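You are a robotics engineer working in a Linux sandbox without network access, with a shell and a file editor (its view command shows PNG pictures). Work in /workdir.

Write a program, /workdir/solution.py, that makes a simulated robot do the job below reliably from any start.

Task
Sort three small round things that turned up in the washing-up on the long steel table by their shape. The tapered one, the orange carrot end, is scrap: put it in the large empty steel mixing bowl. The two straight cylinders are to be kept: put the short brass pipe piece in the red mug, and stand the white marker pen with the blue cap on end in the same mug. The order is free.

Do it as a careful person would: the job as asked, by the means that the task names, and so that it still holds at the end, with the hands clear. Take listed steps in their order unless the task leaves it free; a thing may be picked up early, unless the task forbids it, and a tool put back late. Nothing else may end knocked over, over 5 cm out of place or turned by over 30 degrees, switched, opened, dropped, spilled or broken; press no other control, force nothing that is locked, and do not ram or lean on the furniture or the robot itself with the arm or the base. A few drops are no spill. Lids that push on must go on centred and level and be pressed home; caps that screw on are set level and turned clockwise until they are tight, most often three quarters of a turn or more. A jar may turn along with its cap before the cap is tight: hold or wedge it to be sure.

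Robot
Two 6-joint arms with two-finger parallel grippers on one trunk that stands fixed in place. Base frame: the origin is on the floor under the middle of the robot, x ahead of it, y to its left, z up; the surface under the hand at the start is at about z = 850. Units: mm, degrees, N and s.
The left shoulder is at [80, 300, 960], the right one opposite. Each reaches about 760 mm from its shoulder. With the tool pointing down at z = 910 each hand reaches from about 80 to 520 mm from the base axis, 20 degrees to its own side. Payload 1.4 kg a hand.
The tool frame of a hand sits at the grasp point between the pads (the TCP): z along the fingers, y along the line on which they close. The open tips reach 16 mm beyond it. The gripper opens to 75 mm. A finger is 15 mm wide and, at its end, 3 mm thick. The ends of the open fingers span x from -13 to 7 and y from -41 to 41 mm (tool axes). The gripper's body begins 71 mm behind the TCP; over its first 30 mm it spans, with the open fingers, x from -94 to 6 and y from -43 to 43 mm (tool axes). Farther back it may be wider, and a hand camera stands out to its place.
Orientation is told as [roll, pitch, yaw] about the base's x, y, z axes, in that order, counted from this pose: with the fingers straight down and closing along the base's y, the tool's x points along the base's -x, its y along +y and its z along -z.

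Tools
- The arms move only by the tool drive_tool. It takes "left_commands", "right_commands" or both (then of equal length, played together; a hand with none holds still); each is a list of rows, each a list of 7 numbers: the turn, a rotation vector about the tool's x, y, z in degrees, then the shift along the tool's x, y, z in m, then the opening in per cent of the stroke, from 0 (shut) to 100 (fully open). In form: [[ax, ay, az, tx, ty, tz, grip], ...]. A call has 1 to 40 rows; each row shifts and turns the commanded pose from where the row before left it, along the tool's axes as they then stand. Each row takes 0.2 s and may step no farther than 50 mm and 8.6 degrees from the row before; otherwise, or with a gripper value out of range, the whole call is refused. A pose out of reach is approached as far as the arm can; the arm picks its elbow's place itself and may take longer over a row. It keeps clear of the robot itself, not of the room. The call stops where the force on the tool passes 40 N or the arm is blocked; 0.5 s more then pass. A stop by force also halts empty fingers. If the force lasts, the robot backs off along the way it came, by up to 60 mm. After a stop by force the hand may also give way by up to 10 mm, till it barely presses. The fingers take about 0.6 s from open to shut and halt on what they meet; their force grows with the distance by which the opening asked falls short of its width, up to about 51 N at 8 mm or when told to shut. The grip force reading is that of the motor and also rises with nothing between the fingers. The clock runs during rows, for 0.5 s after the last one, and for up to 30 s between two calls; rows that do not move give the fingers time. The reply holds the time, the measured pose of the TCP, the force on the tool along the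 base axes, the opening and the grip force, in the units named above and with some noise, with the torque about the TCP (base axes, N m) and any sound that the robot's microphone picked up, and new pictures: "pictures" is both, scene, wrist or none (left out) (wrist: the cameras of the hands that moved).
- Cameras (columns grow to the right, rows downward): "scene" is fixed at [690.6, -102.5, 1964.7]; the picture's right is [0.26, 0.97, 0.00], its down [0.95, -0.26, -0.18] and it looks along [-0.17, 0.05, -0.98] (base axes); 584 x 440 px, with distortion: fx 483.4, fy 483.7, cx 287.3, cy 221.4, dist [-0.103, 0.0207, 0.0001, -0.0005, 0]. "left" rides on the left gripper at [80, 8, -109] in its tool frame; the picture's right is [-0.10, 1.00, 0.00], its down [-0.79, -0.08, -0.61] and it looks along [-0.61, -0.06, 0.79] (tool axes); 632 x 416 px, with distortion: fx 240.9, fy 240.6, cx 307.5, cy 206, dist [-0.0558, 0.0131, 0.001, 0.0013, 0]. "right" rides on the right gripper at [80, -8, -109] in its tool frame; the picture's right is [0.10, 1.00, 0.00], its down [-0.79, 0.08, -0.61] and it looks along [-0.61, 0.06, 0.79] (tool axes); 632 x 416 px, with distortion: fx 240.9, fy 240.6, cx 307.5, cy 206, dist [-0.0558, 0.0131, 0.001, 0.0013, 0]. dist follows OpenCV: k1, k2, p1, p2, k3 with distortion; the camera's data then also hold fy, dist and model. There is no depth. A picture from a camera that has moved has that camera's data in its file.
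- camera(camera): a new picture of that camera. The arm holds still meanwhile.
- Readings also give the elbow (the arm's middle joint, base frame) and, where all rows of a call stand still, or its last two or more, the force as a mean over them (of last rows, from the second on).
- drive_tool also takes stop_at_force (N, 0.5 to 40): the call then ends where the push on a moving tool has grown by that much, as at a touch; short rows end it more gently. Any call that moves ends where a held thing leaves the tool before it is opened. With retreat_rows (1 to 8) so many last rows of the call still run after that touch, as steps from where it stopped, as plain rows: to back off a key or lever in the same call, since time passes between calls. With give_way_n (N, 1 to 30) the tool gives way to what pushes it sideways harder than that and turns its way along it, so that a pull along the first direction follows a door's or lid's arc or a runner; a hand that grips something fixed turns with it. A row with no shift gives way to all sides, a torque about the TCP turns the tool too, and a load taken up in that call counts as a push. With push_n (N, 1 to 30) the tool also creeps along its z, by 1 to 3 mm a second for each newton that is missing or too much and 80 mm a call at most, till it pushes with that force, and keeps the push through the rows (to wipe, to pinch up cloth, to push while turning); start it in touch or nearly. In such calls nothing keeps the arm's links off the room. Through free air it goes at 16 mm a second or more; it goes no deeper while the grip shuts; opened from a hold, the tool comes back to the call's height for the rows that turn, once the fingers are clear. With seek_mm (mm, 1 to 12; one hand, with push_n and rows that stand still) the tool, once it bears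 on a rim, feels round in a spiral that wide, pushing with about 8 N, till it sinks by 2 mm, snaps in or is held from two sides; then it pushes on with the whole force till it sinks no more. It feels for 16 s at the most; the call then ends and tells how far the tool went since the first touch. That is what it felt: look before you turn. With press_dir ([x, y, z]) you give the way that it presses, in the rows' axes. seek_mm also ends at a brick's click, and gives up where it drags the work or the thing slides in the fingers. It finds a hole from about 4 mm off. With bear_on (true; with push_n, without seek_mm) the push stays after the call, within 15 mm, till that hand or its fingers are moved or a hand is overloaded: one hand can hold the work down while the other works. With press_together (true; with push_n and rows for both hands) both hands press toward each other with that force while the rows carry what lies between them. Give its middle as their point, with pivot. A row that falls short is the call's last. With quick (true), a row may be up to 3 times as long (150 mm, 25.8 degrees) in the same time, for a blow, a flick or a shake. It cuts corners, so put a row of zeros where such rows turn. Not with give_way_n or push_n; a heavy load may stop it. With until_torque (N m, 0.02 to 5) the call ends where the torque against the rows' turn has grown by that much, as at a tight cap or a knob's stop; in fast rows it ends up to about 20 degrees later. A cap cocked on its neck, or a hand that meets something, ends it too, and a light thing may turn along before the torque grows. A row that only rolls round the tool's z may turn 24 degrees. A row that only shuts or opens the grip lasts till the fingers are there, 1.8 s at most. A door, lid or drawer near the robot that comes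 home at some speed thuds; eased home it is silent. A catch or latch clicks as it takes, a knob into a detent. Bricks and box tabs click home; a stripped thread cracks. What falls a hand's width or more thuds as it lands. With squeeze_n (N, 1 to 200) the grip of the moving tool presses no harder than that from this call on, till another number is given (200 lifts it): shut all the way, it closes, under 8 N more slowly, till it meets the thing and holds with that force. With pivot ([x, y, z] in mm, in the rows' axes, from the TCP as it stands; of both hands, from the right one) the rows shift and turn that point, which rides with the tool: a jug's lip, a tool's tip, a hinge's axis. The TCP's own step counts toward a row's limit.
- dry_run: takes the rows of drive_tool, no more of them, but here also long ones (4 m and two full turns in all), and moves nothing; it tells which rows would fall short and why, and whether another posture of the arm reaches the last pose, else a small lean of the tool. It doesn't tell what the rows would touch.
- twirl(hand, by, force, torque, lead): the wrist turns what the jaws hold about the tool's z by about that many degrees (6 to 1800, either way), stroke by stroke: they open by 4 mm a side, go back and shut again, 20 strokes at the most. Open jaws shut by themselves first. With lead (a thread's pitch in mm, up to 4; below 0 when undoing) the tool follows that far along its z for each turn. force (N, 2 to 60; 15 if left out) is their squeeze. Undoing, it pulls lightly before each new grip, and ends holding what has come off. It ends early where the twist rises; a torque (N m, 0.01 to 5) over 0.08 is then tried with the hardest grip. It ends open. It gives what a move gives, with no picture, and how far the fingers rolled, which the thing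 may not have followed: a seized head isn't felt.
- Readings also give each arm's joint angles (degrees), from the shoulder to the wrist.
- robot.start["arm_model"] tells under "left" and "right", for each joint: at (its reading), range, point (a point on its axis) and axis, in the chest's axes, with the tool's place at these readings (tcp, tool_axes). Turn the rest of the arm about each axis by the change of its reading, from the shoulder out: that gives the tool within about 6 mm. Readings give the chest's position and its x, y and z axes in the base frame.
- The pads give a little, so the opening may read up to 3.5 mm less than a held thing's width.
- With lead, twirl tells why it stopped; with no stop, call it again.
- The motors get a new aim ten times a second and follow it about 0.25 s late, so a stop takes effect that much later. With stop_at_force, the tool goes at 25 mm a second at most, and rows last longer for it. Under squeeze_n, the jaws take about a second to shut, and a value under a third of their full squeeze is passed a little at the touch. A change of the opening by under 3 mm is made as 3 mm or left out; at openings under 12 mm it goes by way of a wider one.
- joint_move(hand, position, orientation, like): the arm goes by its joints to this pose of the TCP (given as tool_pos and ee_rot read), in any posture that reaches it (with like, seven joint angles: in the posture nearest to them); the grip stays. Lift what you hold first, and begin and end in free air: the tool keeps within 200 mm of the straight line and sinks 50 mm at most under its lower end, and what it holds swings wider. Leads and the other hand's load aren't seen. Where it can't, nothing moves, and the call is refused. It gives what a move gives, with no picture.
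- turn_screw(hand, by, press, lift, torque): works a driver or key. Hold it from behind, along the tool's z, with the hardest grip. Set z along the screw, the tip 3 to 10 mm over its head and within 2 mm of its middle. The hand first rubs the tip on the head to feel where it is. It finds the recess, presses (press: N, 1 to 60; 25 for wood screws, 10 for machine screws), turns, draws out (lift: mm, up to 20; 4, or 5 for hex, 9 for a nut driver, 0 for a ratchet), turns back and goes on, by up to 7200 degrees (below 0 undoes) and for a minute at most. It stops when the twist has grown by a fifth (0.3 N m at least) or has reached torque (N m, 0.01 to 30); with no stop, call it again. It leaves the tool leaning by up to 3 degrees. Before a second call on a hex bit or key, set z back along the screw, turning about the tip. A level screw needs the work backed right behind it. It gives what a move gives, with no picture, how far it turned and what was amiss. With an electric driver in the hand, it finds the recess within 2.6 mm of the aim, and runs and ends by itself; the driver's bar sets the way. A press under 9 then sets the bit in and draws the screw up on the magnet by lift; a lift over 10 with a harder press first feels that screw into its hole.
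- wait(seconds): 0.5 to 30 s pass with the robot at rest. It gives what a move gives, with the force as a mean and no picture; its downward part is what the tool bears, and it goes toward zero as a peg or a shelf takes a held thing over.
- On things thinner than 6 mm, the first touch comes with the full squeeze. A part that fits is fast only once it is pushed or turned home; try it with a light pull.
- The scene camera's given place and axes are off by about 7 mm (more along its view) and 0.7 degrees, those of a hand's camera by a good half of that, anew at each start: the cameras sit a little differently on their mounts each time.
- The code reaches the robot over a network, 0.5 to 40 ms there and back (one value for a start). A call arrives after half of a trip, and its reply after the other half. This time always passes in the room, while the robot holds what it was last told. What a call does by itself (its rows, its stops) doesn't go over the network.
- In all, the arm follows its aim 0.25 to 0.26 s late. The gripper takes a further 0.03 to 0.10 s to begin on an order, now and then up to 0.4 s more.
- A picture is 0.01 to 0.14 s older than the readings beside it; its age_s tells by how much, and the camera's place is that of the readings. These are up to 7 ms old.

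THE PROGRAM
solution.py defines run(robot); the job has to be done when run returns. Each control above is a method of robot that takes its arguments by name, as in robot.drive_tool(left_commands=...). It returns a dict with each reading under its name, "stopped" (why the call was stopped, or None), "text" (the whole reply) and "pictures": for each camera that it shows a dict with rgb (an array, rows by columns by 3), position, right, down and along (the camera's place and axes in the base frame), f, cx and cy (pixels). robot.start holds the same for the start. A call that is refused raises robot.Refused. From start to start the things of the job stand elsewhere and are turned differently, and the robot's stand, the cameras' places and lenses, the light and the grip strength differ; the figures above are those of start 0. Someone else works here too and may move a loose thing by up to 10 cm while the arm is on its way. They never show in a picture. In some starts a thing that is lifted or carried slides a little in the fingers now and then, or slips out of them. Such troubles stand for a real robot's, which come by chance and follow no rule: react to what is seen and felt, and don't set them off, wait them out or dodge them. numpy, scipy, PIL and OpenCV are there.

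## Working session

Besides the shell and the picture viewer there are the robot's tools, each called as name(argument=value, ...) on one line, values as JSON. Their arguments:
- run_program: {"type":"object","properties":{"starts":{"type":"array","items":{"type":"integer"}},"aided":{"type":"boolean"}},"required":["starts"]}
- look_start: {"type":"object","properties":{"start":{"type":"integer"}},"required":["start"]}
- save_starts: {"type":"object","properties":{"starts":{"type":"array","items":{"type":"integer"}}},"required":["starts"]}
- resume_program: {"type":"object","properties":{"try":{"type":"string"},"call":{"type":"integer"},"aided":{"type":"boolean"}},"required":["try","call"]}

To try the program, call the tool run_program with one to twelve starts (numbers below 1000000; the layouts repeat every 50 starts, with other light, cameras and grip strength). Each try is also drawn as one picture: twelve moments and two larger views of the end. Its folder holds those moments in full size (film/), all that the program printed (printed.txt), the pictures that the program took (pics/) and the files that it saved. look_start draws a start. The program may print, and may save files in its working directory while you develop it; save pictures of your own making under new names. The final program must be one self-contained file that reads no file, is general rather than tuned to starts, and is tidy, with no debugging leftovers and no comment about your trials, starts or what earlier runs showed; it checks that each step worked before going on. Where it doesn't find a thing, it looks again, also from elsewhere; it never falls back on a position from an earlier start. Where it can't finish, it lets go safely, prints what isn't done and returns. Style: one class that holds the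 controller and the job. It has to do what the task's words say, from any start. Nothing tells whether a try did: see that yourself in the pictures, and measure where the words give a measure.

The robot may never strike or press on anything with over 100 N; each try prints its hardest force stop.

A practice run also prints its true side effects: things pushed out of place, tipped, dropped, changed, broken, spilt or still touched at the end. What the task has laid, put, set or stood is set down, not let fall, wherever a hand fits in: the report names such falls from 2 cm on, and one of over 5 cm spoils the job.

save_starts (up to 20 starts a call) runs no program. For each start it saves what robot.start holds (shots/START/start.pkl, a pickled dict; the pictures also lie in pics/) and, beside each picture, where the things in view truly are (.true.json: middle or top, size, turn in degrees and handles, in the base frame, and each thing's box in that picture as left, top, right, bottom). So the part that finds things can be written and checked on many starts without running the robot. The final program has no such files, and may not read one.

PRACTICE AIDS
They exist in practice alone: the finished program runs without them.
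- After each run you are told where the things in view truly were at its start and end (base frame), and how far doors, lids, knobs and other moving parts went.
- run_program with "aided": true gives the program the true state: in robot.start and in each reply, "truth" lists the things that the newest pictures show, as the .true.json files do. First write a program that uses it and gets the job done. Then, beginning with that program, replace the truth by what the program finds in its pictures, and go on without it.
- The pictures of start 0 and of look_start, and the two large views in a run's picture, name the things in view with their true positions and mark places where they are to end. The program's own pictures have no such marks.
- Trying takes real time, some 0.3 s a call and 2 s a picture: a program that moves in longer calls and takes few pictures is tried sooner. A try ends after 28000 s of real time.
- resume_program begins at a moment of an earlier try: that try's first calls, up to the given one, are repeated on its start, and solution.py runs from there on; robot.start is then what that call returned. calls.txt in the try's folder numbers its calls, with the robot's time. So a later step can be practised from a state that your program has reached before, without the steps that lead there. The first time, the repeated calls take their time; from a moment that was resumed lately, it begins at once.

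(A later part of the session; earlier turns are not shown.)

```bash
cd /workdir/dev && ls && cat p1.py
```

```text
base.py
data.py
e1.py
em.py
err.pkl
err.py
fing.pkl
fing.py
fr.py
m1.png
mont.py
p1.py
p2.py
sh.pkl
shp.py
stub.py
t1.py
t2.py
tab.py
tab2.py
tl.py
tscene.py
vis.py
"""Put the carrot end in the mixing bowl, and the brass pipe piece and the marker pen in the red mug.

Things are found by matching their outlines in the pictures. One Kalman filter holds their
places together with the errors of the arms' readings and of the scene camera. Grasps, set-downs
and paths are chosen by testing a model of the hand against a model of the table's contents.
Units are mm and degrees, in the base frame unless said otherwise.
"""
import cv2
import numpy as np
from scipy.spatial import ConvexHull
from scipy.spatial.transform import Rotation

UP = np.array([0.0, 0.0, 1.0])
HANDS = ("left", "right")
SIDE = {"left": 1.0, "right": -1.0}

# Arm. Joints are counted alike for both arms: swing, shoulder, elbow, wrist pitch, yaw and roll.
UPPER_ARM, FOREARM, FOREARM_BEND, WRIST_LINK = 264.0, 252.2, 13.76, 74.0
WRIST_IN_TOOL = np.array([-44.0, 0.0, -166.3])
TOOL_DOWN = np.diag([-1.0, 1.0, -1.0])
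JOINT_LOW = np.array([-100.0, -70.0, 27.0, -82.0, -80.0, -111.0])
JOINT_HIGH = np.array([100.0, 105.0, 165.0, 83.0, 80.0, 111.0])
MID_POSTURE = np.array([-20.0, 35.0, 65.0, 45.0, 0.0, 0.0])
FRICTION_LAG = np.array([0.2, 0.65, 0.45, 0.5, 0.28, 0.28])
STROKE = 75.0

# Hand, in the tool frame; a finger's y counts from its gripping face.
FINGER_OUTLINE = np.array([[8.3, 18.0, -43.0], [7.9, 6.65, -15.0], [7.55, 2.0, 12.75], [5.6, 0.0, 14.4],
                           [-4.5, 0.0, 13.7], [-17.5, 0.0, -1.5], [-38.0, 1.1, -24.7]])
FINGER_FRONT = np.array([[7.5, 15.0], [9.0, -58.0]])
FINGER_BACK = np.array([[2.0, 16.0], [-4.5, 14.5], [-17.5, -1.0], [-42.0, -26.0], [-62.0, -39.0], [-90.0, -47.0]])
FINGER_THICKNESS = ([-63.0, -15.0, 13.0], [26.0, 6.7, 3.0])
CAMERA_IN_TOOL = {"left": np.array([80.0, 7.8, -110.8]), "right": np.array([80.0, -7.8, -110.8])}

# Room. The crates stand a fixed way behind the table's front edge.
TABLE, FREE_DEPTH, MUG_FLOOR, BOWL_FLOOR = 850.0, 260.0, 857.0, 853.0
MUG_WALL = np.array([[34.0, 850.0], [37.1, 940.0]])
BOWL_WALL = np.array([[100.0, 850.0], [122.0, 858.0], [138.0, 875.0], [153.0, 905.0], [171.0, 960.0], [183.0, 964.0]])

# Things, as parts turned about their axis: (colour, [(height, radius), ...]).
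SHAPES = {
    "mug": [("red", [(-44.5, 35.4), (-41.2, 36.1), (45.3, 39.2), (47.0, 37.2)]), ("hole", [(45.6, 35.2)])],
    "pen": [("blue", [(19.0, 10.5), (58.1, 10.6)]), ("white", [(-65.7, 9.5), (17.1, 9.5)]),
            ("white", [(58.1, 8.4), (65.5, 7.8)])],
    "carrot": [("orange", [(-15.5, 14.4), (-9.4, 15.6), (-1.7, 15.9), (17.3, 13.6)])],
    "pipe": [("brass", [(-20.5, 10.4), (19.7, 10.6)]), ("brass", [(-3.6, 14.8), (2.5, 14.8)]),
             ("hole", [(19.4, 7.2)])],
}
HALF_LENGTH = {"mug": 46.0, "pen": 66.5, "carrot": 17.0, "pipe": 20.0}
RADIUS = {"mug": 39.0, "pen": 11.0, "carrot": 16.5, "pipe": 15.0}
LYING_HEIGHT = {"pen": 10.0, "carrot": 15.5, "pipe": 13.5}
SQUEEZE = {"pen": 30.0, "carrot": 12.0, "pipe": 45.0}
GRIP_WIDTH = {"pen": (13.0, 28.0), "carrot": (22.0, 37.0), "pipe": (15.0, 33.0)}
TASKS = {"pipe": ("left", "mug"), "pen": ("left", "mug"), "carrot": ("right", "bowl")}

# Filter state. Per arm: joint offsets, joint scale errors, a shift in the base frame, a shift in
# the tool frame, and a passing shift and turn. Then the scene camera's shift and turn, and each
# thing's x, y and yaw.
ARM_SPREAD = np.array([1.0, 1.5, 1.5, 3.0, 3.0, 3.0] + [1.2] * 6 + [10.0] * 3 + [2.5] * 3 + [1.2] * 3 + [0.35] * 3)
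SCENE_SPREAD = np.array([5.0, 5.0, 8.0, 0.5, 0.5, 0.5])
NEW_THING_SPREAD = np.array([15.0, 15.0, 12.0])
SLOTS = {"left": np.arange(24), "right": np.arange(24, 48), "scene": np.arange(48, 54),
         **{name: np.arange(54 + 3 * i, 57 + 3 * i) for i, name in enumerate(SHAPES)}}
MATCHED = 0.3


# ---------------------------------------------------------------- geometry

def unit(v):
    return v / np.maximum(np.linalg.norm(v, axis=-1, keepdims=True), 1e-12)


def ramp(value, zero, one):
    return np.clip((value - zero) / (one - zero), 0.0, 1.0)


def turn(vector):
    return Rotation.from_rotvec(vector, degrees=True).as_matrix()


def turn_between(first, second):
    """Rotation vector, in the base frame, that takes the first axes to the second."""
    return Rotation.from_matrix(second @ np.swapaxes(first, -1, -2)).as_rotvec(degrees=True)


def heading(angle):
    angle = np.radians(angle)
    return np.stack([np.cos(angle), np.sin(angle), np.zeros_like(angle)], -1)


def bearing(v):
    return np.degrees(np.arctan2(v[..., 1], v[..., 0]))


def grid(*ranges):
    return np.stack(np.meshgrid(*ranges, indexing="ij"), -1).reshape(-1, len(ranges)).astype(float)


def tool_axes(azimuth, tilt):
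    """Tool axes with the jaws level and the fingers tilted from straight down towards azimuth."""
    ahead, tilt = heading(azimuth), np.radians(tilt)[..., None]
    x, z = -np.cos(tilt) * ahead - np.sin(tilt) * UP, np.sin(tilt) * ahead - np.cos(tilt) * UP
    return np.stack([x, np.cross(z, x), z], -1)


def axes_about(axis):
    x = unit(np.cross([0.0, 1.0, 0.0] if abs(axis[1]) < 0.7 else [1.0, 0.0, 0.0], axis))
    return np.column_stack([x, np.cross(axis, x), axis])


def rings(profile, count=32):
    circle = heading(np.arange(count) * 360.0 / count)
    return np.vstack([radius * circle + height * UP for height, radius in profile])


def resample(line, step):
    """Evenly spaced points along a polyline, with both of its ends."""
    length = np.r_[0.0, np.cumsum(np.linalg.norm(np.diff(line, axis=0), axis=1))]
    at = np.linspace(0.0, length[-1], int(np.ceil(length[-1] / step)) + 1)
    return np.column_stack([np.interp(at, length, column) for column in line.T])


def cylinder_gap(points, centre, axis, half_length, radius):
    offset = points - centre
    along = offset @ axis
    end = np.abs(along) - half_length
    side = np.sqrt(np.maximum(np.einsum("...i,...i", offset, offset) - along ** 2, 0.0)) - radius
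    return np.minimum(np.maximum(end, side), 0.0) + np.hypot(np.maximum(end, 0.0), np.maximum(side, 0.0))


def wall_gap(points, middle, profile):
    """Distance to the wall of a vessel, given as (radius, z) points about an upright axis."""
    radius, z = np.hypot(points[..., 0] - middle[0], points[..., 1] - middle[1]), points[..., 2]
    gap = np.inf
    for start, step in zip(profile, np.diff(profile, axis=0)):
        t = np.clip(((radius - start[0]) * step[0] + (z - start[1]) * step[1]) / (step @ step), 0.0, 1.0)
        gap = np.minimum(gap, np.hypot(radius - start[0] - t * step[0], z - start[1] - t * step[1]))
    return gap - 2.1


def hand_model(opening):
    """Spheres (x, y, z, radius) in the tool frame that stand for the fingers, body and camera."""
    edges = np.vstack([resample(FINGER_FRONT, 4.0), resample(FINGER_BACK, 5.0)])
    outer = np.vstack([edges, [[-4, 0], [-8, -14], [-8, -30], [-22, -22], [-22, -40], [-42, -45]]])
    inner = edges[edges[:, 1] > -20][::2]
    finger = np.vstack([np.column_stack([outer[:, 0], np.interp(outer[:, 1], *FINGER_THICKNESS), outer[:, 1]]),
                        np.column_stack([inner[:, 0], np.zeros(len(inner)), inner[:, 1]])]) + [0, opening / 2, 0]
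    fingers = np.vstack([finger, finger * [1, -1, 1]])
    width = max(32.0, opening / 2 + 14)
    plate = grid(np.linspace(-82, -3, 5), np.linspace(-width, width, 5), [-70], [14])
    motor = grid([-44], [0], [-105, -135, -165], [38])
    camera = [[0, 0, -110, 12], [22, 0, -110, 12], [44, 0, -110, 12], [62, 0, -110, 14], [80, -8, -110, 21],
              [80, 8, -110, 21]]
    return np.vstack([np.column_stack([fingers, np.zeros(len(fingers))]), plate, motor, camera])


def load_model(name, centre, axis):
    """Points on a held thing, in the form of hand_model."""
    profile = [ring for colour, part in SHAPES[name] if colour != "hole" for ring in resample(np.array(part), 16.0)]
    points = rings(profile, 8) @ axes_about(axis).T + centre
    return np.column_stack([points, np.zeros(len(points))])


# ---------------------------------------------------------------- kinematics

def arm_base(hand):
    return np.array([60.0, 300.0 * SIDE[hand], 960.0])


def arm_direction(swing, elevation):
    elevation = np.radians(elevation)[..., None]
    return np.cos(elevation) * heading(swing) + np.sin(elevation) * UP


def forward(hand, joints):
    swing, shoulder, elbow, pitch, yaw, roll = np.moveaxis(joints, -1, 0)
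    link = 90 - shoulder - elbow - pitch
    wrist = (arm_base(hand) + 20.0 * heading(swing) + UPPER_ARM * arm_direction(swing, 90 - shoulder)
             + FOREARM * arm_direction(swing, link + pitch + FOREARM_BEND) + WRIST_LINK * arm_direction(swing, link))
    yaw, roll = np.radians(yaw)[..., None], np.radians(roll)[..., None]
    z = np.cos(yaw) * arm_direction(swing, link) + np.sin(yaw) * heading(swing + 90)
    under = arm_direction(swing, link - 90)
    x = np.cos(roll) * under + np.sin(roll) * np.cross(z, under)
    axes = np.stack([x, np.cross(z, x), z], -1)
    return wrist - axes @ WRIST_IN_TOOL, axes


def inverse(hand, position, axes):
    """Joints for a tool pose, elbow up; out of reach gives a straight arm."""
    wrist = position + axes @ WRIST_IN_TOOL - arm_base(hand)
    swing, z = bearing(wrist), axes[..., 2]
    link = np.arctan2(z[..., 2], (z * heading(swing)).sum(-1))
    out = np.hypot(wrist[..., 0], wrist[..., 1]) - 20.0 - WRIST_LINK * np.cos(link)
    rise = wrist[..., 2] - WRIST_LINK * np.sin(link)
    span = np.hypot(out, rise)
    upper = np.arctan2(rise, out) + np.arccos(
        np.clip((UPPER_ARM ** 2 + span ** 2 - FOREARM ** 2) / (2 * UPPER_ARM * span), -1.0, 1.0))
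    fore = np.degrees(np.arctan2(rise - UPPER_ARM * np.sin(upper), out - UPPER_ARM * np.cos(upper))) - FOREARM_BEND
    upper, link = np.degrees(upper), np.degrees(link)
    over = arm_direction(swing, link + 90)
    yaw = np.degrees(np.arcsin(np.clip((z * heading(swing + 90)).sum(-1), -1.0, 1.0)))
    roll = np.degrees(np.arctan2((axes[..., 1] * over).sum(-1), -(axes[..., 0] * over).sum(-1)))
    return np.stack([swing, 90 - upper, upper - fore, fore - link, yaw, roll], -1)


def jacobian(function, x, indices=None):
    value = function(x)
    result = np.zeros((len(value), len(x)))
    for i in range(len(x)) if indices is None else indices:
        result[:, i] = (function(x + 0.01 * (np.arange(len(x)) == i)) - value) / 0.01
    return value, result


def adjust(residual, weights, start, prior, covariance, indices=None, tolerance=1.0):
    """Robust Kalman update, iterated from start. Returns the new estimate and its covariance."""
    information, x = np.linalg.inv(covariance), start
    for _ in range(3):
        value, slope = jacobian(residual, x, indices)
        weight = weights / (1 + (value / tolerance) ** 2)
        total = information + slope.T @ (weight[:, None] * slope)
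        x = x - np.linalg.solve(total, slope.T @ (weight * value) + information @ (x - prior))
    return x, np.linalg.inv(total)


# ---------------------------------------------------------------- pictures

def project(camera, points):
    local = (points - camera["position"]) @ camera["axes"]
    depth = np.maximum(local[..., 2], 1.0)
    x, y = np.clip(local[..., 0] / depth, -2.0, 2.0), np.clip(local[..., 1] / depth, -2.0, 2.0)
    k1, k2, p1, p2, k3 = camera["dist"]
    r2 = x * x + y * y
    radial = 1 + r2 * (k1 + r2 * (k2 + r2 * k3))
    return np.stack([camera["f"] * (x * radial + 2 * p1 * x * y + p2 * (r2 + 2 * x * x)) + camera["cx"],
                     camera["fy"] * (y * radial + p1 * (r2 + 2 * y * y) + 2 * p2 * x * y) + camera["cy"]], -1)


def back_project(camera, pixels, height):
    """Where the pixels' rays meet the level plane at this height; far away if they don't."""
    matrix = np.array([[camera["f"], 0, camera["cx"]], [0, camera["fy"], camera["cy"]], [0, 0, 1]])
    flat = cv2.undistortPoints(np.reshape(pixels, (-1, 1, 2)).astype(float), matrix, np.array(camera["dist"], float))
    rays = np.column_stack([flat[:, 0], np.ones(len(flat))]) @ camera["axes"].T
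    drop = max(camera["position"][2] - height, 1.0)
    return camera["position"] + rays * (drop / np.maximum(-rays[:, 2:], 1e-4))


def in_picture(image, pixels):
    return np.all((pixels > 3) & (pixels < np.array(image.shape[1::-1]) - 4), axis=-1)


def sample(image, pixels, method=cv2.INTER_LINEAR):
    pixels = pixels.astype(np.float32)
    return cv2.remap(image, pixels[..., 0], pixels[..., 1], method, borderMode=cv2.BORDER_REPLICATE)


def likeness(rgb, colour):
    """How well pixels have the named colour, from 0 to 1."""
    red, green, blue = np.moveaxis(rgb, -1, 0)
    top = rgb.max(-1)
    saturation = (top - rgb.min(-1)) / (np.abs(top) + 12)
    if colour == "white":
        return ramp(saturation, 0.3, 0.15) * ramp(top, 60, 120)
    middle, width, least = {"red": (-2, 12, 0.15), "orange": (20, 12, 0.35), "brass": (46, 20, 0.15),
                            "blue": (-126, 20, 0.3)}[colour]
    hue = np.degrees(np.arctan2(1.732 * (green - blue), 2 * red - green - blue))
    return ramp(saturation, least, least + 0.2) * ramp(np.abs(hue - middle), 1.25 * width, 0.75 * width)


def make_view(picture):
    """A picture with a map of each colour's strength and the gradients of those maps."""
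    rgb = picture["rgb"].astype(np.float32)
    chroma = rgb.max(-1) - rgb.min(-1)
    maps = {colour: likeness(rgb, colour) * chroma for colour in ("red", "orange", "brass", "blue")}
    maps.update(white=rgb.mean(-1), hole=-rgb[..., 0], dark=-100 * np.log(rgb.mean(-1) + 15))
    slopes = {}
    for colour, strength in maps.items():
        smooth = cv2.GaussianBlur(strength.astype(np.float32), (0, 0), 0.9)
        slopes[colour] = np.dstack([cv2.Sobel(smooth, -1, 1, 0), cv2.Sobel(smooth, -1, 0, 1)]) / 8
    lens = {key: picture[key] for key in ("f", "fy", "cx", "cy", "dist")}
    axes = Rotation.from_matrix(np.column_stack([picture["right"], picture["down"], picture["along"]])).as_matrix()
    return {"rgb": rgb, "maps": maps, "slopes": slopes,
            "camera": dict(lens, position=np.array(picture["position"], float), axes=axes)}


def normals(camera, points, tangents):
    along = unit(project(camera, points + 0.1 * tangents) - project(camera, points))
    return along[..., ::-1] * [1, -1]


def outline(camera, name, centre, axis):
    """A thing's outline as seen: per part its colour, points on it, and outward normals in the picture."""
    parts = []
    for colour, profile in SHAPES[name]:
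        points = rings(profile) @ axes_about(axis).T + centre
        local = (points - camera["position"]) @ camera["axes"]
        if local[:, 2].min() < 8 or (colour == "hole" and axis @ unit(camera["position"] - points.mean(0)) < 0.15):
            continue
        flat = local[:, :2] / local[:, 2:] * camera["f"]
        hull = cv2.convexHull(flat.astype(np.float32), returnPoints=False)[:, 0]
        parts.append((colour, points[hull], flat[hull], local[hull, 2]))
    result = []
    for colour, points, flat, depth in parts:
        length = np.r_[0.0, np.cumsum(np.linalg.norm(np.roll(flat, -1, 0) - flat, axis=1))]
        count = int(np.clip(length[-1] / 2.5, 16, 160))
        at = (np.arange(count) + 0.5) * length[-1] / count
        first = np.searchsorted(length, at) - 1
        second = (first + 1) % len(flat)
        t = ((at - length[first]) / np.diff(length)[first])[:, None]
        spots = flat[first] + t * (flat[second] - flat[first])
        t = t * depth[first, None] / (t * depth[first, None] + (1 - t) * depth[second, None])
        keep = np.ones(count, bool)
        for other_colour, _, other, _ in parts:
            if other is not flat and other_colour != "hole" and colour not in ("blue", "hole"):
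                sides, offset = unit(np.roll(other, -1, 0) - other), spots[:, None] - other
                keep &= (offset[..., 0] * sides[:, 1] - offset[..., 1] * sides[:, 0]).max(1) > 0.3
        if keep.any():
            chords = (points[second] - points[first])[keep]
            on_edge = points[first][keep] + t[keep] * chords
            result.append((colour, on_edge, normals(camera, on_edge, unit(chords))))
    return result


def edge_score(view, colour, pixels, outward):
    """From 0 to 1: how sharply the colour ends at these pixels, going outward."""
    fall = -(sample(view["slopes"][colour], pixels) * outward).sum(-1)
    fall = np.maximum(fall, -0.7 * fall if colour == "white" else 0.0)
    return fall / (fall + 10) * in_picture(view["rgb"], pixels)


def slide(view, camera, edges, radius):
    """The shift in the picture, within radius, at which an outline fits best, and its score."""
    steps = np.linspace(-radius, radius, 2 * int(np.clip(radius / 1.4, 2, 22)) + 1)
    shifts, score, count = grid(steps, steps), 0.0, 0
    for colour, points, outward in edges:
        every = max(1, len(points) // 30)
        pixels = project(camera, points[::every]) + shifts[:, None]
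        score = score + edge_score(view, colour, pixels, outward[::every]).mean(1) * len(points)
        count += len(points)
    if not count:
        return np.zeros(2), 0.0
    best = np.argmax(score * (1 - 0.08 * (shifts ** 2).sum(1) / radius ** 2))
    return shifts[best], score[best] / count


def find_edges(view, colour, pixels, outward, reach):
    """Along each normal, how far off the edge of that colour lies, and how clear it is."""
    steps = np.arange(-reach - 2.5, reach + 2.6, 0.5)
    lines = pixels[:, None] + steps[:, None] * outward[:, None]
    across = 0.8 * (outward[:, ::-1] * [1, -1])[:, None]
    rgb = sum(sample(view["rgb"], lines + side * across, cv2.INTER_CUBIC) for side in (-1, 0, 1)) / 3
    change = (np.linalg.norm(rgb[:, 6:-4] - rgb[:, 4:-6], axis=-1)
              + np.linalg.norm(rgb[:, 7:-3] - rgb[:, 3:-7], axis=-1) / 2)
    if colour == "hole":
        fitting = ramp((rgb[:, 8:-2, 0] + 10) / np.maximum(rgb[:, 2:-8, 0] + 10, 1.0), 1.05, 1.4)
    else:
        like = likeness(rgb, colour)
        fitting = np.maximum(like[:, :-10], like[:, 2:-8]) * (1 - 0.75 * np.maximum(like[:, 9:-1], like[:, 10:]))
    peak = (change >= np.roll(change, 1, 1)) & (change > np.roll(change, -1, 1))
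    peak[:, [0, -1]] = False
    clear, steps, row = peak * fitting * change / (change + 40), steps[5:-5], np.arange(len(pixels))
    best = np.clip((clear * np.exp(-0.5 * (steps / reach) ** 2)).argmax(1), 1, len(steps) - 2)
    before, top, after = (change[row, best + k] for k in (-1, 0, 1))
    fine = np.clip(0.5 * (before - after) / np.minimum(before - 2 * top + after, -1e-6), -0.5, 0.5)
    return steps[best] + 0.5 * fine, clear[row, best]


def behind_hand(eye, points, opening):
    """Which points the hand hides from its own camera; all in the tool frame."""
    rays = points - eye
    hidden = (rays[:, 0] < 0) & (eye[2] + rays[:, 2] * (12 - eye[0]) / np.minimum(rays[:, 0], -1e-6) < -50)
    finger = np.vstack([grid([-6, 9], [0, 4], [16]), grid([-72, 10], [0, 27], [-60])]) + [0, opening / 2, 0]
    for side in (-1, 1):
        faces = ConvexHull(finger * [1, side, 1]).equations
        rate = rays @ faces[:, :3].T
        t = -(faces[:, :3] @ eye + faces[:, 3]) / np.where(np.abs(rate) < 1e-9, 1e-9, rate)
        hidden |= np.where(rate < 0, t, 0.0).max(1) < np.where(rate > 0, t, 1.0).min(1)
    return hidden
```

```bash
cd /workdir/dev && cat p2.py
```

```text
class Sorter:
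    """The controller and the job."""

    def __init__(self, robot):
        self.robot = robot
        self.reading = robot.start
        self.random = np.random.default_rng(0)
        self.command = {}
        self.grip = dict.fromkeys(HANDS, 100.0)
        self.way_out = {hand: [] for hand in HANDS}
        self.mount = {}
        self.state = np.zeros(66)
        self.covariance = np.diag(np.r_[ARM_SPREAD, ARM_SPREAD, SCENE_SPREAD, np.tile(NEW_THING_SPREAD, 4)] ** 2)
        self.last_look = {}
        self.pitch = {}
        self.handle = None
        self.bowl = None
        self.front = None
        self.scene = None
        self.held = None
        self.in_mug = {}
        self.setbacks = dict.fromkeys(TASKS, 0)
        for hand in HANDS:
            self.bound_arm_error(hand)

    # ------------------------------------------------------------ the model of the arms

    def read_pose(self, hand):
        axes = Rotation.from_euler("xyz", self.reading[hand + "_ee_rot"], degrees=True).as_matrix() @ TOOL_DOWN
        return np.array(self.reading[hand + "_tool_pos"], float), axes

    def joints(self, hand):
        return inverse(hand, *self.read_pose(hand))

    def opening(self, hand):
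        return self.reading[hand + "_opening"]

    def true_pose(self, hand, joints=None, state=None):
        """Where the tool truly is at these joint readings."""
        joints = self.joints(hand) if joints is None else joints
        error = (self.state if state is None else state)[SLOTS[hand]]
        middle = MID_POSTURE * [SIDE[hand], 1, 1, 1, 1, 1]
        position, axes = forward(hand, joints + error[:6] + error[6:12] * (joints - middle) / 60)
        return position + error[12:15] + axes @ error[15:18] + error[18:21], turn(error[21:]) @ axes

    def joints_for(self, hand, position, axes):
        """The joint readings at which the tool truly has this pose."""
        error = self.state[SLOTS[hand]]
        middle = MID_POSTURE * [SIDE[hand], 1, 1, 1, 1, 1]
        axes = turn(-error[21:]) @ axes
        joints = inverse(hand, position - error[12:15] - axes @ error[15:18] - error[18:21], axes)
        readings = (joints - error[:6] + error[6:12] * middle / 60) / (1 + error[6:12] / 60)
        readings[..., 2] = np.where(joints[..., 2] < FOREARM_BEND + 1, FOREARM_BEND, readings[..., 2])
        return readings

    def bound_arm_error(self, hand):
        """Tell the filter that the readings are good to some millimetres at the fingertips."""
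        joints = MID_POSTURE * [SIDE[hand], 1, 1, 1, 1, 1]
        self.state, self.covariance = adjust(
            lambda state: self.true_pose(hand, joints, state)[0] - forward(hand, joints)[0],
            np.full(3, 1 / 6.0 ** 2), self.state, self.state, self.covariance, SLOTS[hand])

    # ------------------------------------------------------------ seeing

    def picture(self, eye):
        return make_view(self.robot.camera(camera=eye)["pictures"][eye])

    def camera(self, eye, view, state=None):
        state = self.state if state is None else state
        given = view["camera"]
        if eye == "scene":
            error = state[SLOTS[eye]]
            return dict(given, position=given["position"] + error[:3], axes=turn(error[3:]) @ given["axes"])
        position, axes = self.true_pose(eye, state=state)
        mount = self.mount[eye]
        return dict(mount, position=position + axes @ mount["position"], axes=axes @ mount["axes"])

    def calibrate_mount(self, hand):
        """Find where the hand's camera sits from the outline of the fingers at two openings."""
        line = resample(FINGER_OUTLINE, 2.5)
        middles, tangents = (line[1:] + line[:-1]) / 2, unit(np.diff(line, axis=0))
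        shots = []
        for opening in (35.0, STROKE):
            self.set_opening(hand, opening)
            shots.append((self.picture(hand), self.opening(hand)))
        given = shots[0][0]["camera"]
        mount = dict(given, position=CAMERA_IN_TOOL[hand], axes=self.read_pose(hand)[1].T @ given["axes"])
        for steps in (np.arange(-13.0, 13.1, 1.0), np.arange(-1.6, 1.7, 0.2)):
            shifts, score = grid(steps, steps, steps), 0.0
            for view, opening in shots:
                for side in (-1, 1):
                    points = (middles + [0, opening / 2, 0]) * [1, side, 1]
                    outward = -side * normals(mount, points, tangents * [1, side, 1])
                    score = score + edge_score(view, "dark", project(mount, points - shifts[:, None]), outward).mean(1)
            mount["position"] = mount["position"] + shifts[np.argmax(score)]
        self.mount[hand] = mount

    def pose(self, name, place=None, pitch=None):
        """Centre and axis of a thing at rest, from its x, y and yaw and its axis' pitch."""
        x, y, yaw = self.state[SLOTS[name]] if place is None else place
        pitch = self.pitch[name] if pitch is None else pitch
        height = HALF_LENGTH[name] if pitch else LYING_HEIGHT[name]
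        return np.array([x, y, TABLE + height]), np.sign(pitch) * UP if pitch else heading(yaw)

    def held_pose(self):
        position, axes = self.true_pose(self.held["hand"])
        return position + axes @ self.held["centre"], axes @ self.held["axis"]

    def unhidden(self, eye, view, camera, name, edges):
        """The stretches of a thing's outline that are in the picture and hidden by nothing known."""
        holding = self.held is not None and self.held["name"] == name
        blockers = [] if holding else [gap for key, gap in self.obstacles().items() if key not in (name, "room")]
        if self.held and not holding:
            load, size = self.held_pose(), self.held["name"]
            blockers.append(lambda points: cylinder_gap(points, *load, HALF_LENGTH[size], RADIUS[size]))
        result = []
        for colour, points, outward in edges:
            keep = in_picture(view["rgb"], project(camera, points))
            sight = camera["position"] - points
            length = np.minimum(np.linalg.norm(sight, axis=1), 320.0)[:, None, None]
            rays = points[:, None] + unit(sight)[:, None] * length * np.linspace(0.02, 0.95, 70)[:, None]
            for gap in blockers:
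                keep &= gap(rays).min(1) > 0.5
            if eye != "scene":
                mount = self.mount[eye]
                in_tool = (points - camera["position"]) @ camera["axes"] @ mount["axes"].T + mount["position"]
                keep &= ~behind_hand(mount["position"], in_tool, self.opening(eye) + 2 * holding)
            if keep.any():
                result.append((colour, points[keep], outward[keep]))
        return result

    def fit(self, eye, view, layout, start, prior, covariance, indices=None, reaches=(3.0, 2.0), shift=0.0):
        """Fit outlines to a picture. layout(x) gives the camera and each thing's centre and axis.

        Returns x, its covariance, and for each thing the share of its outline that lies on edges.
        """
        x, updated, support = start, covariance, {}
        for reach in reaches:
            camera, poses = layout(x)
            marks, weights = [], []
            for name, (centre, axis) in poses.items():
                hits = []
                for colour, points, outward in self.unhidden(eye, view, camera, name,
                                                             outline(camera, name, centre, axis)):
                    pixels = project(camera, points) + shift
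                    offset, clear = find_edges(view, colour, pixels, outward, reach)
                    along = (points - centre) @ axis
                    marks.append((name, along[:, None], points - centre - along[:, None] * axis,
                                  pixels + offset[:, None] * outward, outward))
                    weights.append(clear / 4)
                    hits.append(ramp(clear, 0.05, 0.3) * ramp(np.abs(offset), 1.8, 0.8))
                support[name] = np.concatenate(hits).mean() if hits else 0.0
            if not marks:
                break

            def residual(guess):
                lens, places = layout(guess)
                return np.concatenate([
                    ((project(lens, places[key][0] + along * places[key][1] + radial) - target) * outward).sum(1)
                    for key, along, radial, target, outward in marks])

            tolerance = max(0.3 * reach, np.linalg.norm(shift))
            x, updated = adjust(residual, np.concatenate(weights), x, prior, covariance, indices, tolerance)
            shift = 0.0
        return x, updated, support

    def fit_state(self, eye, view, names, prior, **options):
        def layout(state):
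            return self.camera(eye, view, state), {name: self.pose(name, state[SLOTS[name]]) for name in names}

        indices = np.concatenate([SLOTS[key] for key in [eye, *names]])
        self.state, self.covariance, support = self.fit(eye, view, layout, self.state, *prior, indices, **options)
        return support

    def guesses(self, name, view, camera):
        """Places (x, y, yaw) and pitches at which a thing might be, from where its colour shows."""
        strength = view["maps"][SHAPES[name][0][0]]
        rows, columns = np.nonzero(strength > 22)
        if not len(rows):
            return []
        spots = back_project(camera, np.column_stack([columns, rows]), self.pose(name, (0, 0, 0), name != "pen")[0][2])
        keep = (spots[:, 0] > self.front - 25) & (spots[:, 0] < self.front + FREE_DEPTH + 15) & (abs(spots[:, 1]) < 520)
        if name != "mug" and "mug" in self.pitch:
            keep &= np.linalg.norm(spots[:, :2] - self.pose("mug")[0][:2], axis=1) > 40
        spots, mass, seeds = spots[keep, :2], strength[rows, columns][keep] ** 2, []
        size = max(RADIUS[name], 20.0)
        while len(spots) and len(seeds) < 6:
            cell = np.unique(np.floor(spots / size), axis=0, return_inverse=True)[1].ravel()
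            seed = spots[cell == np.argmax(np.bincount(cell, mass))].mean(0)
            for _ in range(3):
                near = np.linalg.norm(spots - seed, axis=1) < 1.3 * size
                seed = np.average(spots[near], axis=0, weights=mass[near])
            seeds.append(seed)
            spots, mass = spots[~near], mass[~near]
        attitudes = {"mug": [(0, 90)], "pen": [(yaw, 0) for yaw in range(0, 360, 10)],
                     "pipe": [(0, 90)] + [(yaw, 0) for yaw in range(0, 360, 30)],
                     "carrot": [(0, 90)] + [(yaw, 0) for yaw in range(0, 360, 30)]}[name]
        lever = 38.0 if name == "pen" else 0.0
        return [(np.r_[seed - lever * heading(float(yaw))[:2], yaw], pitch)
                for seed in seeds for yaw, pitch in attitudes]

    def search(self, name, eye, view):
        """The best match for a thing anywhere in a picture, as (support, place, pitch), or None."""
        camera, ranked = self.camera(eye, view), []
        for place, pitch in self.guesses(name, view, camera):
            centre, axis = self.pose(name, place, pitch)
            radius = max(0.7 * RADIUS[name], 9.0) * camera["f"] / np.linalg.norm(centre - camera["position"])
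            shift, score = slide(view, camera, outline(camera, name, centre, axis), radius)
            place = np.r_[back_project(camera, project(camera, centre) + shift, centre[2])[0, :2], place[2]]
            ranked.append((score, place, pitch))
        ranked.sort(key=lambda entry: -entry[0])
        best = None
        for score, place, pitch in [r for r in ranked if r[2]][:3] + [r for r in ranked if not r[2]][:3]:
            if score < 0.5 * MATCHED:
                continue
            place, _, support = self.fit(eye, view, lambda x: (camera, {name: self.pose(name, x, pitch)}), place,
                                         place, np.diag(NEW_THING_SPREAD ** 2), reaches=(5.0, 3.0, 2.0, 2.0))
            share, score, _ = self.match(name, eye, view, self.pose(name, place, pitch), 1.0)
            support = support[name] * (1.0 if pitch or name == "pen" else 0.88)
            if share > 0.4 and score > MATCHED and support > 0.45 and (best is None or support > best[0]):
                best = (support, place, pitch)
        return best

    def match(self, name, eye, view, pose, radius):
        """The share of a thing's outline that is in sight, its score, and the shift that fits best."""
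        camera = self.camera(eye, view)
        whole = outline(camera, name, *pose)
        edges = self.unhidden(eye, view, camera, name, whole)
        shift, score = slide(view, camera, edges, radius)
        return sum(len(part[1]) for part in edges) / max(sum(len(part[1]) for part in whole), 1), score, shift

    def place_anew(self, name, place, pitch):
        slots = SLOTS[name]
        self.state[slots], self.pitch[name] = place, pitch
        self.covariance[slots, :] = self.covariance[:, slots] = 0.0
        self.covariance[slots, slots] = NEW_THING_SPREAD ** 2

    def age(self, eye):
        """Let the filter forget what may have changed since the last look."""
        for name in SHAPES:
            self.covariance[SLOTS[name], SLOTS[name]] += 0.3
        if eye == "scene":
            return
        joints, slots = self.joints(eye), SLOTS[eye][18:]
        keep = np.exp(-np.abs(joints - self.last_look.get(eye, joints)).sum() / 50 - 0.05)
        self.last_look[eye] = joints
        self.state[slots] *= keep
        self.covariance[slots, :] *= keep
        self.covariance[:, slots] *= keep
        self.covariance[slots, slots] += (1 - keep ** 2) * ARM_SPREAD[18:] ** 2

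    def look(self, eye, wanted=(), view=None):
        """Take a picture and update the filter. Returns the things seen and those that are gone.

        Wanted things are also searched for afresh, in case they have moved or fallen over.
        """
        view = view or self.picture(eye)
        self.age(eye)
        if self.held and self.held["hand"] == eye:
            self.measure_hold(view)
        prior, seen, gone = (self.state.copy(), self.covariance.copy()), [], []
        for name in [name for name in SHAPES if name in self.pitch]:
            slope = jacobian(lambda x: project(self.camera(eye, view, x), self.pose(name, x[SLOTS[name]])[0]),
                             self.state, np.r_[SLOTS[eye], SLOTS[name]])[1]
            spread = np.sqrt(np.linalg.eigvalsh(slope @ self.covariance @ slope.T)[-1])
            share, score, shift = self.match(name, eye, view, self.pose(name), min(3 * spread + 4, 60.0))
            if share > 0.25 and score > MATCHED:
                seen.append(name)
                self.fit_state(eye, view, [name], (self.state, self.covariance), reaches=(4.0,), shift=shift)
            elif share > 0.6:
                gone.append(name)
        support = self.fit_state(eye, view, seen, prior, reaches=(3.0, 2.0, 2.0))
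        doubtful = [name for name in seen if support[name] < 0.35]
        if doubtful:
            seen, gone = [name for name in seen if name not in doubtful], gone + doubtful
            self.state = prior[0].copy() if not seen else self.state
            self.fit_state(eye, view, seen, prior, reaches=(3.0, 2.0))
        for name in [name for name in SHAPES if name in gone or name in wanted]:
            found = self.search(name, eye, view)
            if found and (name not in seen or found[0] > support[name] + 0.12):
                self.place_anew(name, *found[1:])
                self.fit_state(eye, view, [name], (self.state, self.covariance))
                seen.append(name)
        return set(seen), set(gone) - set(seen)

    def measure_hold(self, view):
        """Measure how the held thing sits between the fingers."""
        hand, name, centre, axis = (self.held[key] for key in ("hand", "name", "centre", "axis"))
        mount, sideways = self.mount[hand], np.cross(axis, [0.0, 1.0, 0.0])

        def layout(x):
            return mount, {name: (centre + x[:3], turn(x[3] * np.array([0.0, 1.0, 0.0]) + x[4] * sideways) @ axis)}

        def attempt(start, spread):
            return self.fit(hand, view, layout, start, start, np.diag(np.square(spread)), reaches=(5.0, 3.0, 2.0))

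        x, _, support = attempt(np.zeros(5), [1.5, 1.0, 1.5, 3.0, 2.0])
        if support[name] < 0.6:
            starts = np.array([np.r_[slip * axis + dip * sideways, swing, 0.0]
                               for slip, dip, swing in grid(np.arange(-20, 21, 4), [-5, 0, 5], [-24, -12, 0, 12, 24])])
            scores = [slide(view, mount, self.unhidden(hand, view, mount, name, outline(
                mount, name, *layout(start)[1][name])), 3.0)[1] for start in starts]
            other, _, other_support = attempt(starts[np.argmax(scores)], [4.0, 1.5, 4.0, 8.0, 3.0])
            if other_support[name] > support[name] + 0.1:
                x, support = other, other_support
        if support[name] > 0.35:
            self.held["centre"], self.held["axis"] = layout(x)[1][name]
        self.held["support"] = support[name]

    def find_landmarks(self):
        """Find the bowl's rim and the table's front edge in the last scene picture."""
        view = self.scene
        camera, circle = self.camera("scene", view), heading(np.arange(0.0, 360.0, 5.0))
        middle = np.array([600.0, 0.0, 964.0])
        for offsets in (grid(np.arange(-180, 181, 5), np.arange(-480, 481, 5), [0]),
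                        grid(np.arange(-6, 7), np.arange(-6, 7), [0])):
            points = (middle + offsets)[:, None] + 184.0 * circle
            outward = normals(camera, middle + 184.0 * circle, np.cross(UP, circle))
            fall = np.abs((sample(view["slopes"]["dark"], project(camera, points)) * outward).sum(-1))
            middle = middle + offsets[np.argmax((fall / (fall + 5)).mean(1))]
        self.bowl = middle[:2]
        xs = np.arange(340.0, 620.0, 2.0)
        strip = grid(xs, middle[1] + np.arange(210.0, 600.0, 6.0), [TABLE]).reshape(len(xs), -1, 3)
        shade = sample(view["maps"]["dark"].astype(np.float32), project(camera, strip))
        step = np.abs(sum(np.roll(shade, k, 0) - np.roll(shade, -k, 0) for k in range(1, 9))) / 8
        sharp = np.abs(np.roll(shade, 1, 0) - np.roll(shade, -1, 0))
        score = np.median(step, axis=1) * np.sqrt(np.median(sharp, axis=1))
        self.front = xs[8 + np.argmax(score[8:-8])]

    def find_handle(self):
        """The direction of the mug's handle; one that doesn't show lies behind the mug."""
        camera, centre = self.camera("scene", self.scene), self.pose("mug")[0]
        angles = np.arange(0.0, 360.0, 4.0)
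        loop = np.array([[48, 30], [56, 30], [63, 28], [68, 20], [68, 8]], float)
        points = centre + loop[:, :1] * heading(angles)[:, None] + loop[:, 1:] * UP
        aside = 13.0 * heading(angles + 90)[:, None]
        red = [sample(self.scene["maps"]["red"].astype(np.float32), project(camera, points + k * aside))
               for k in (-1, 0, 1)]
        score = np.maximum(red[1] - np.maximum(red[0], red[2]), 0.0).mean(1)
        self.handle = angles[np.argmax(score)] if score.max() > 10 else bearing(centre - camera["position"])
```

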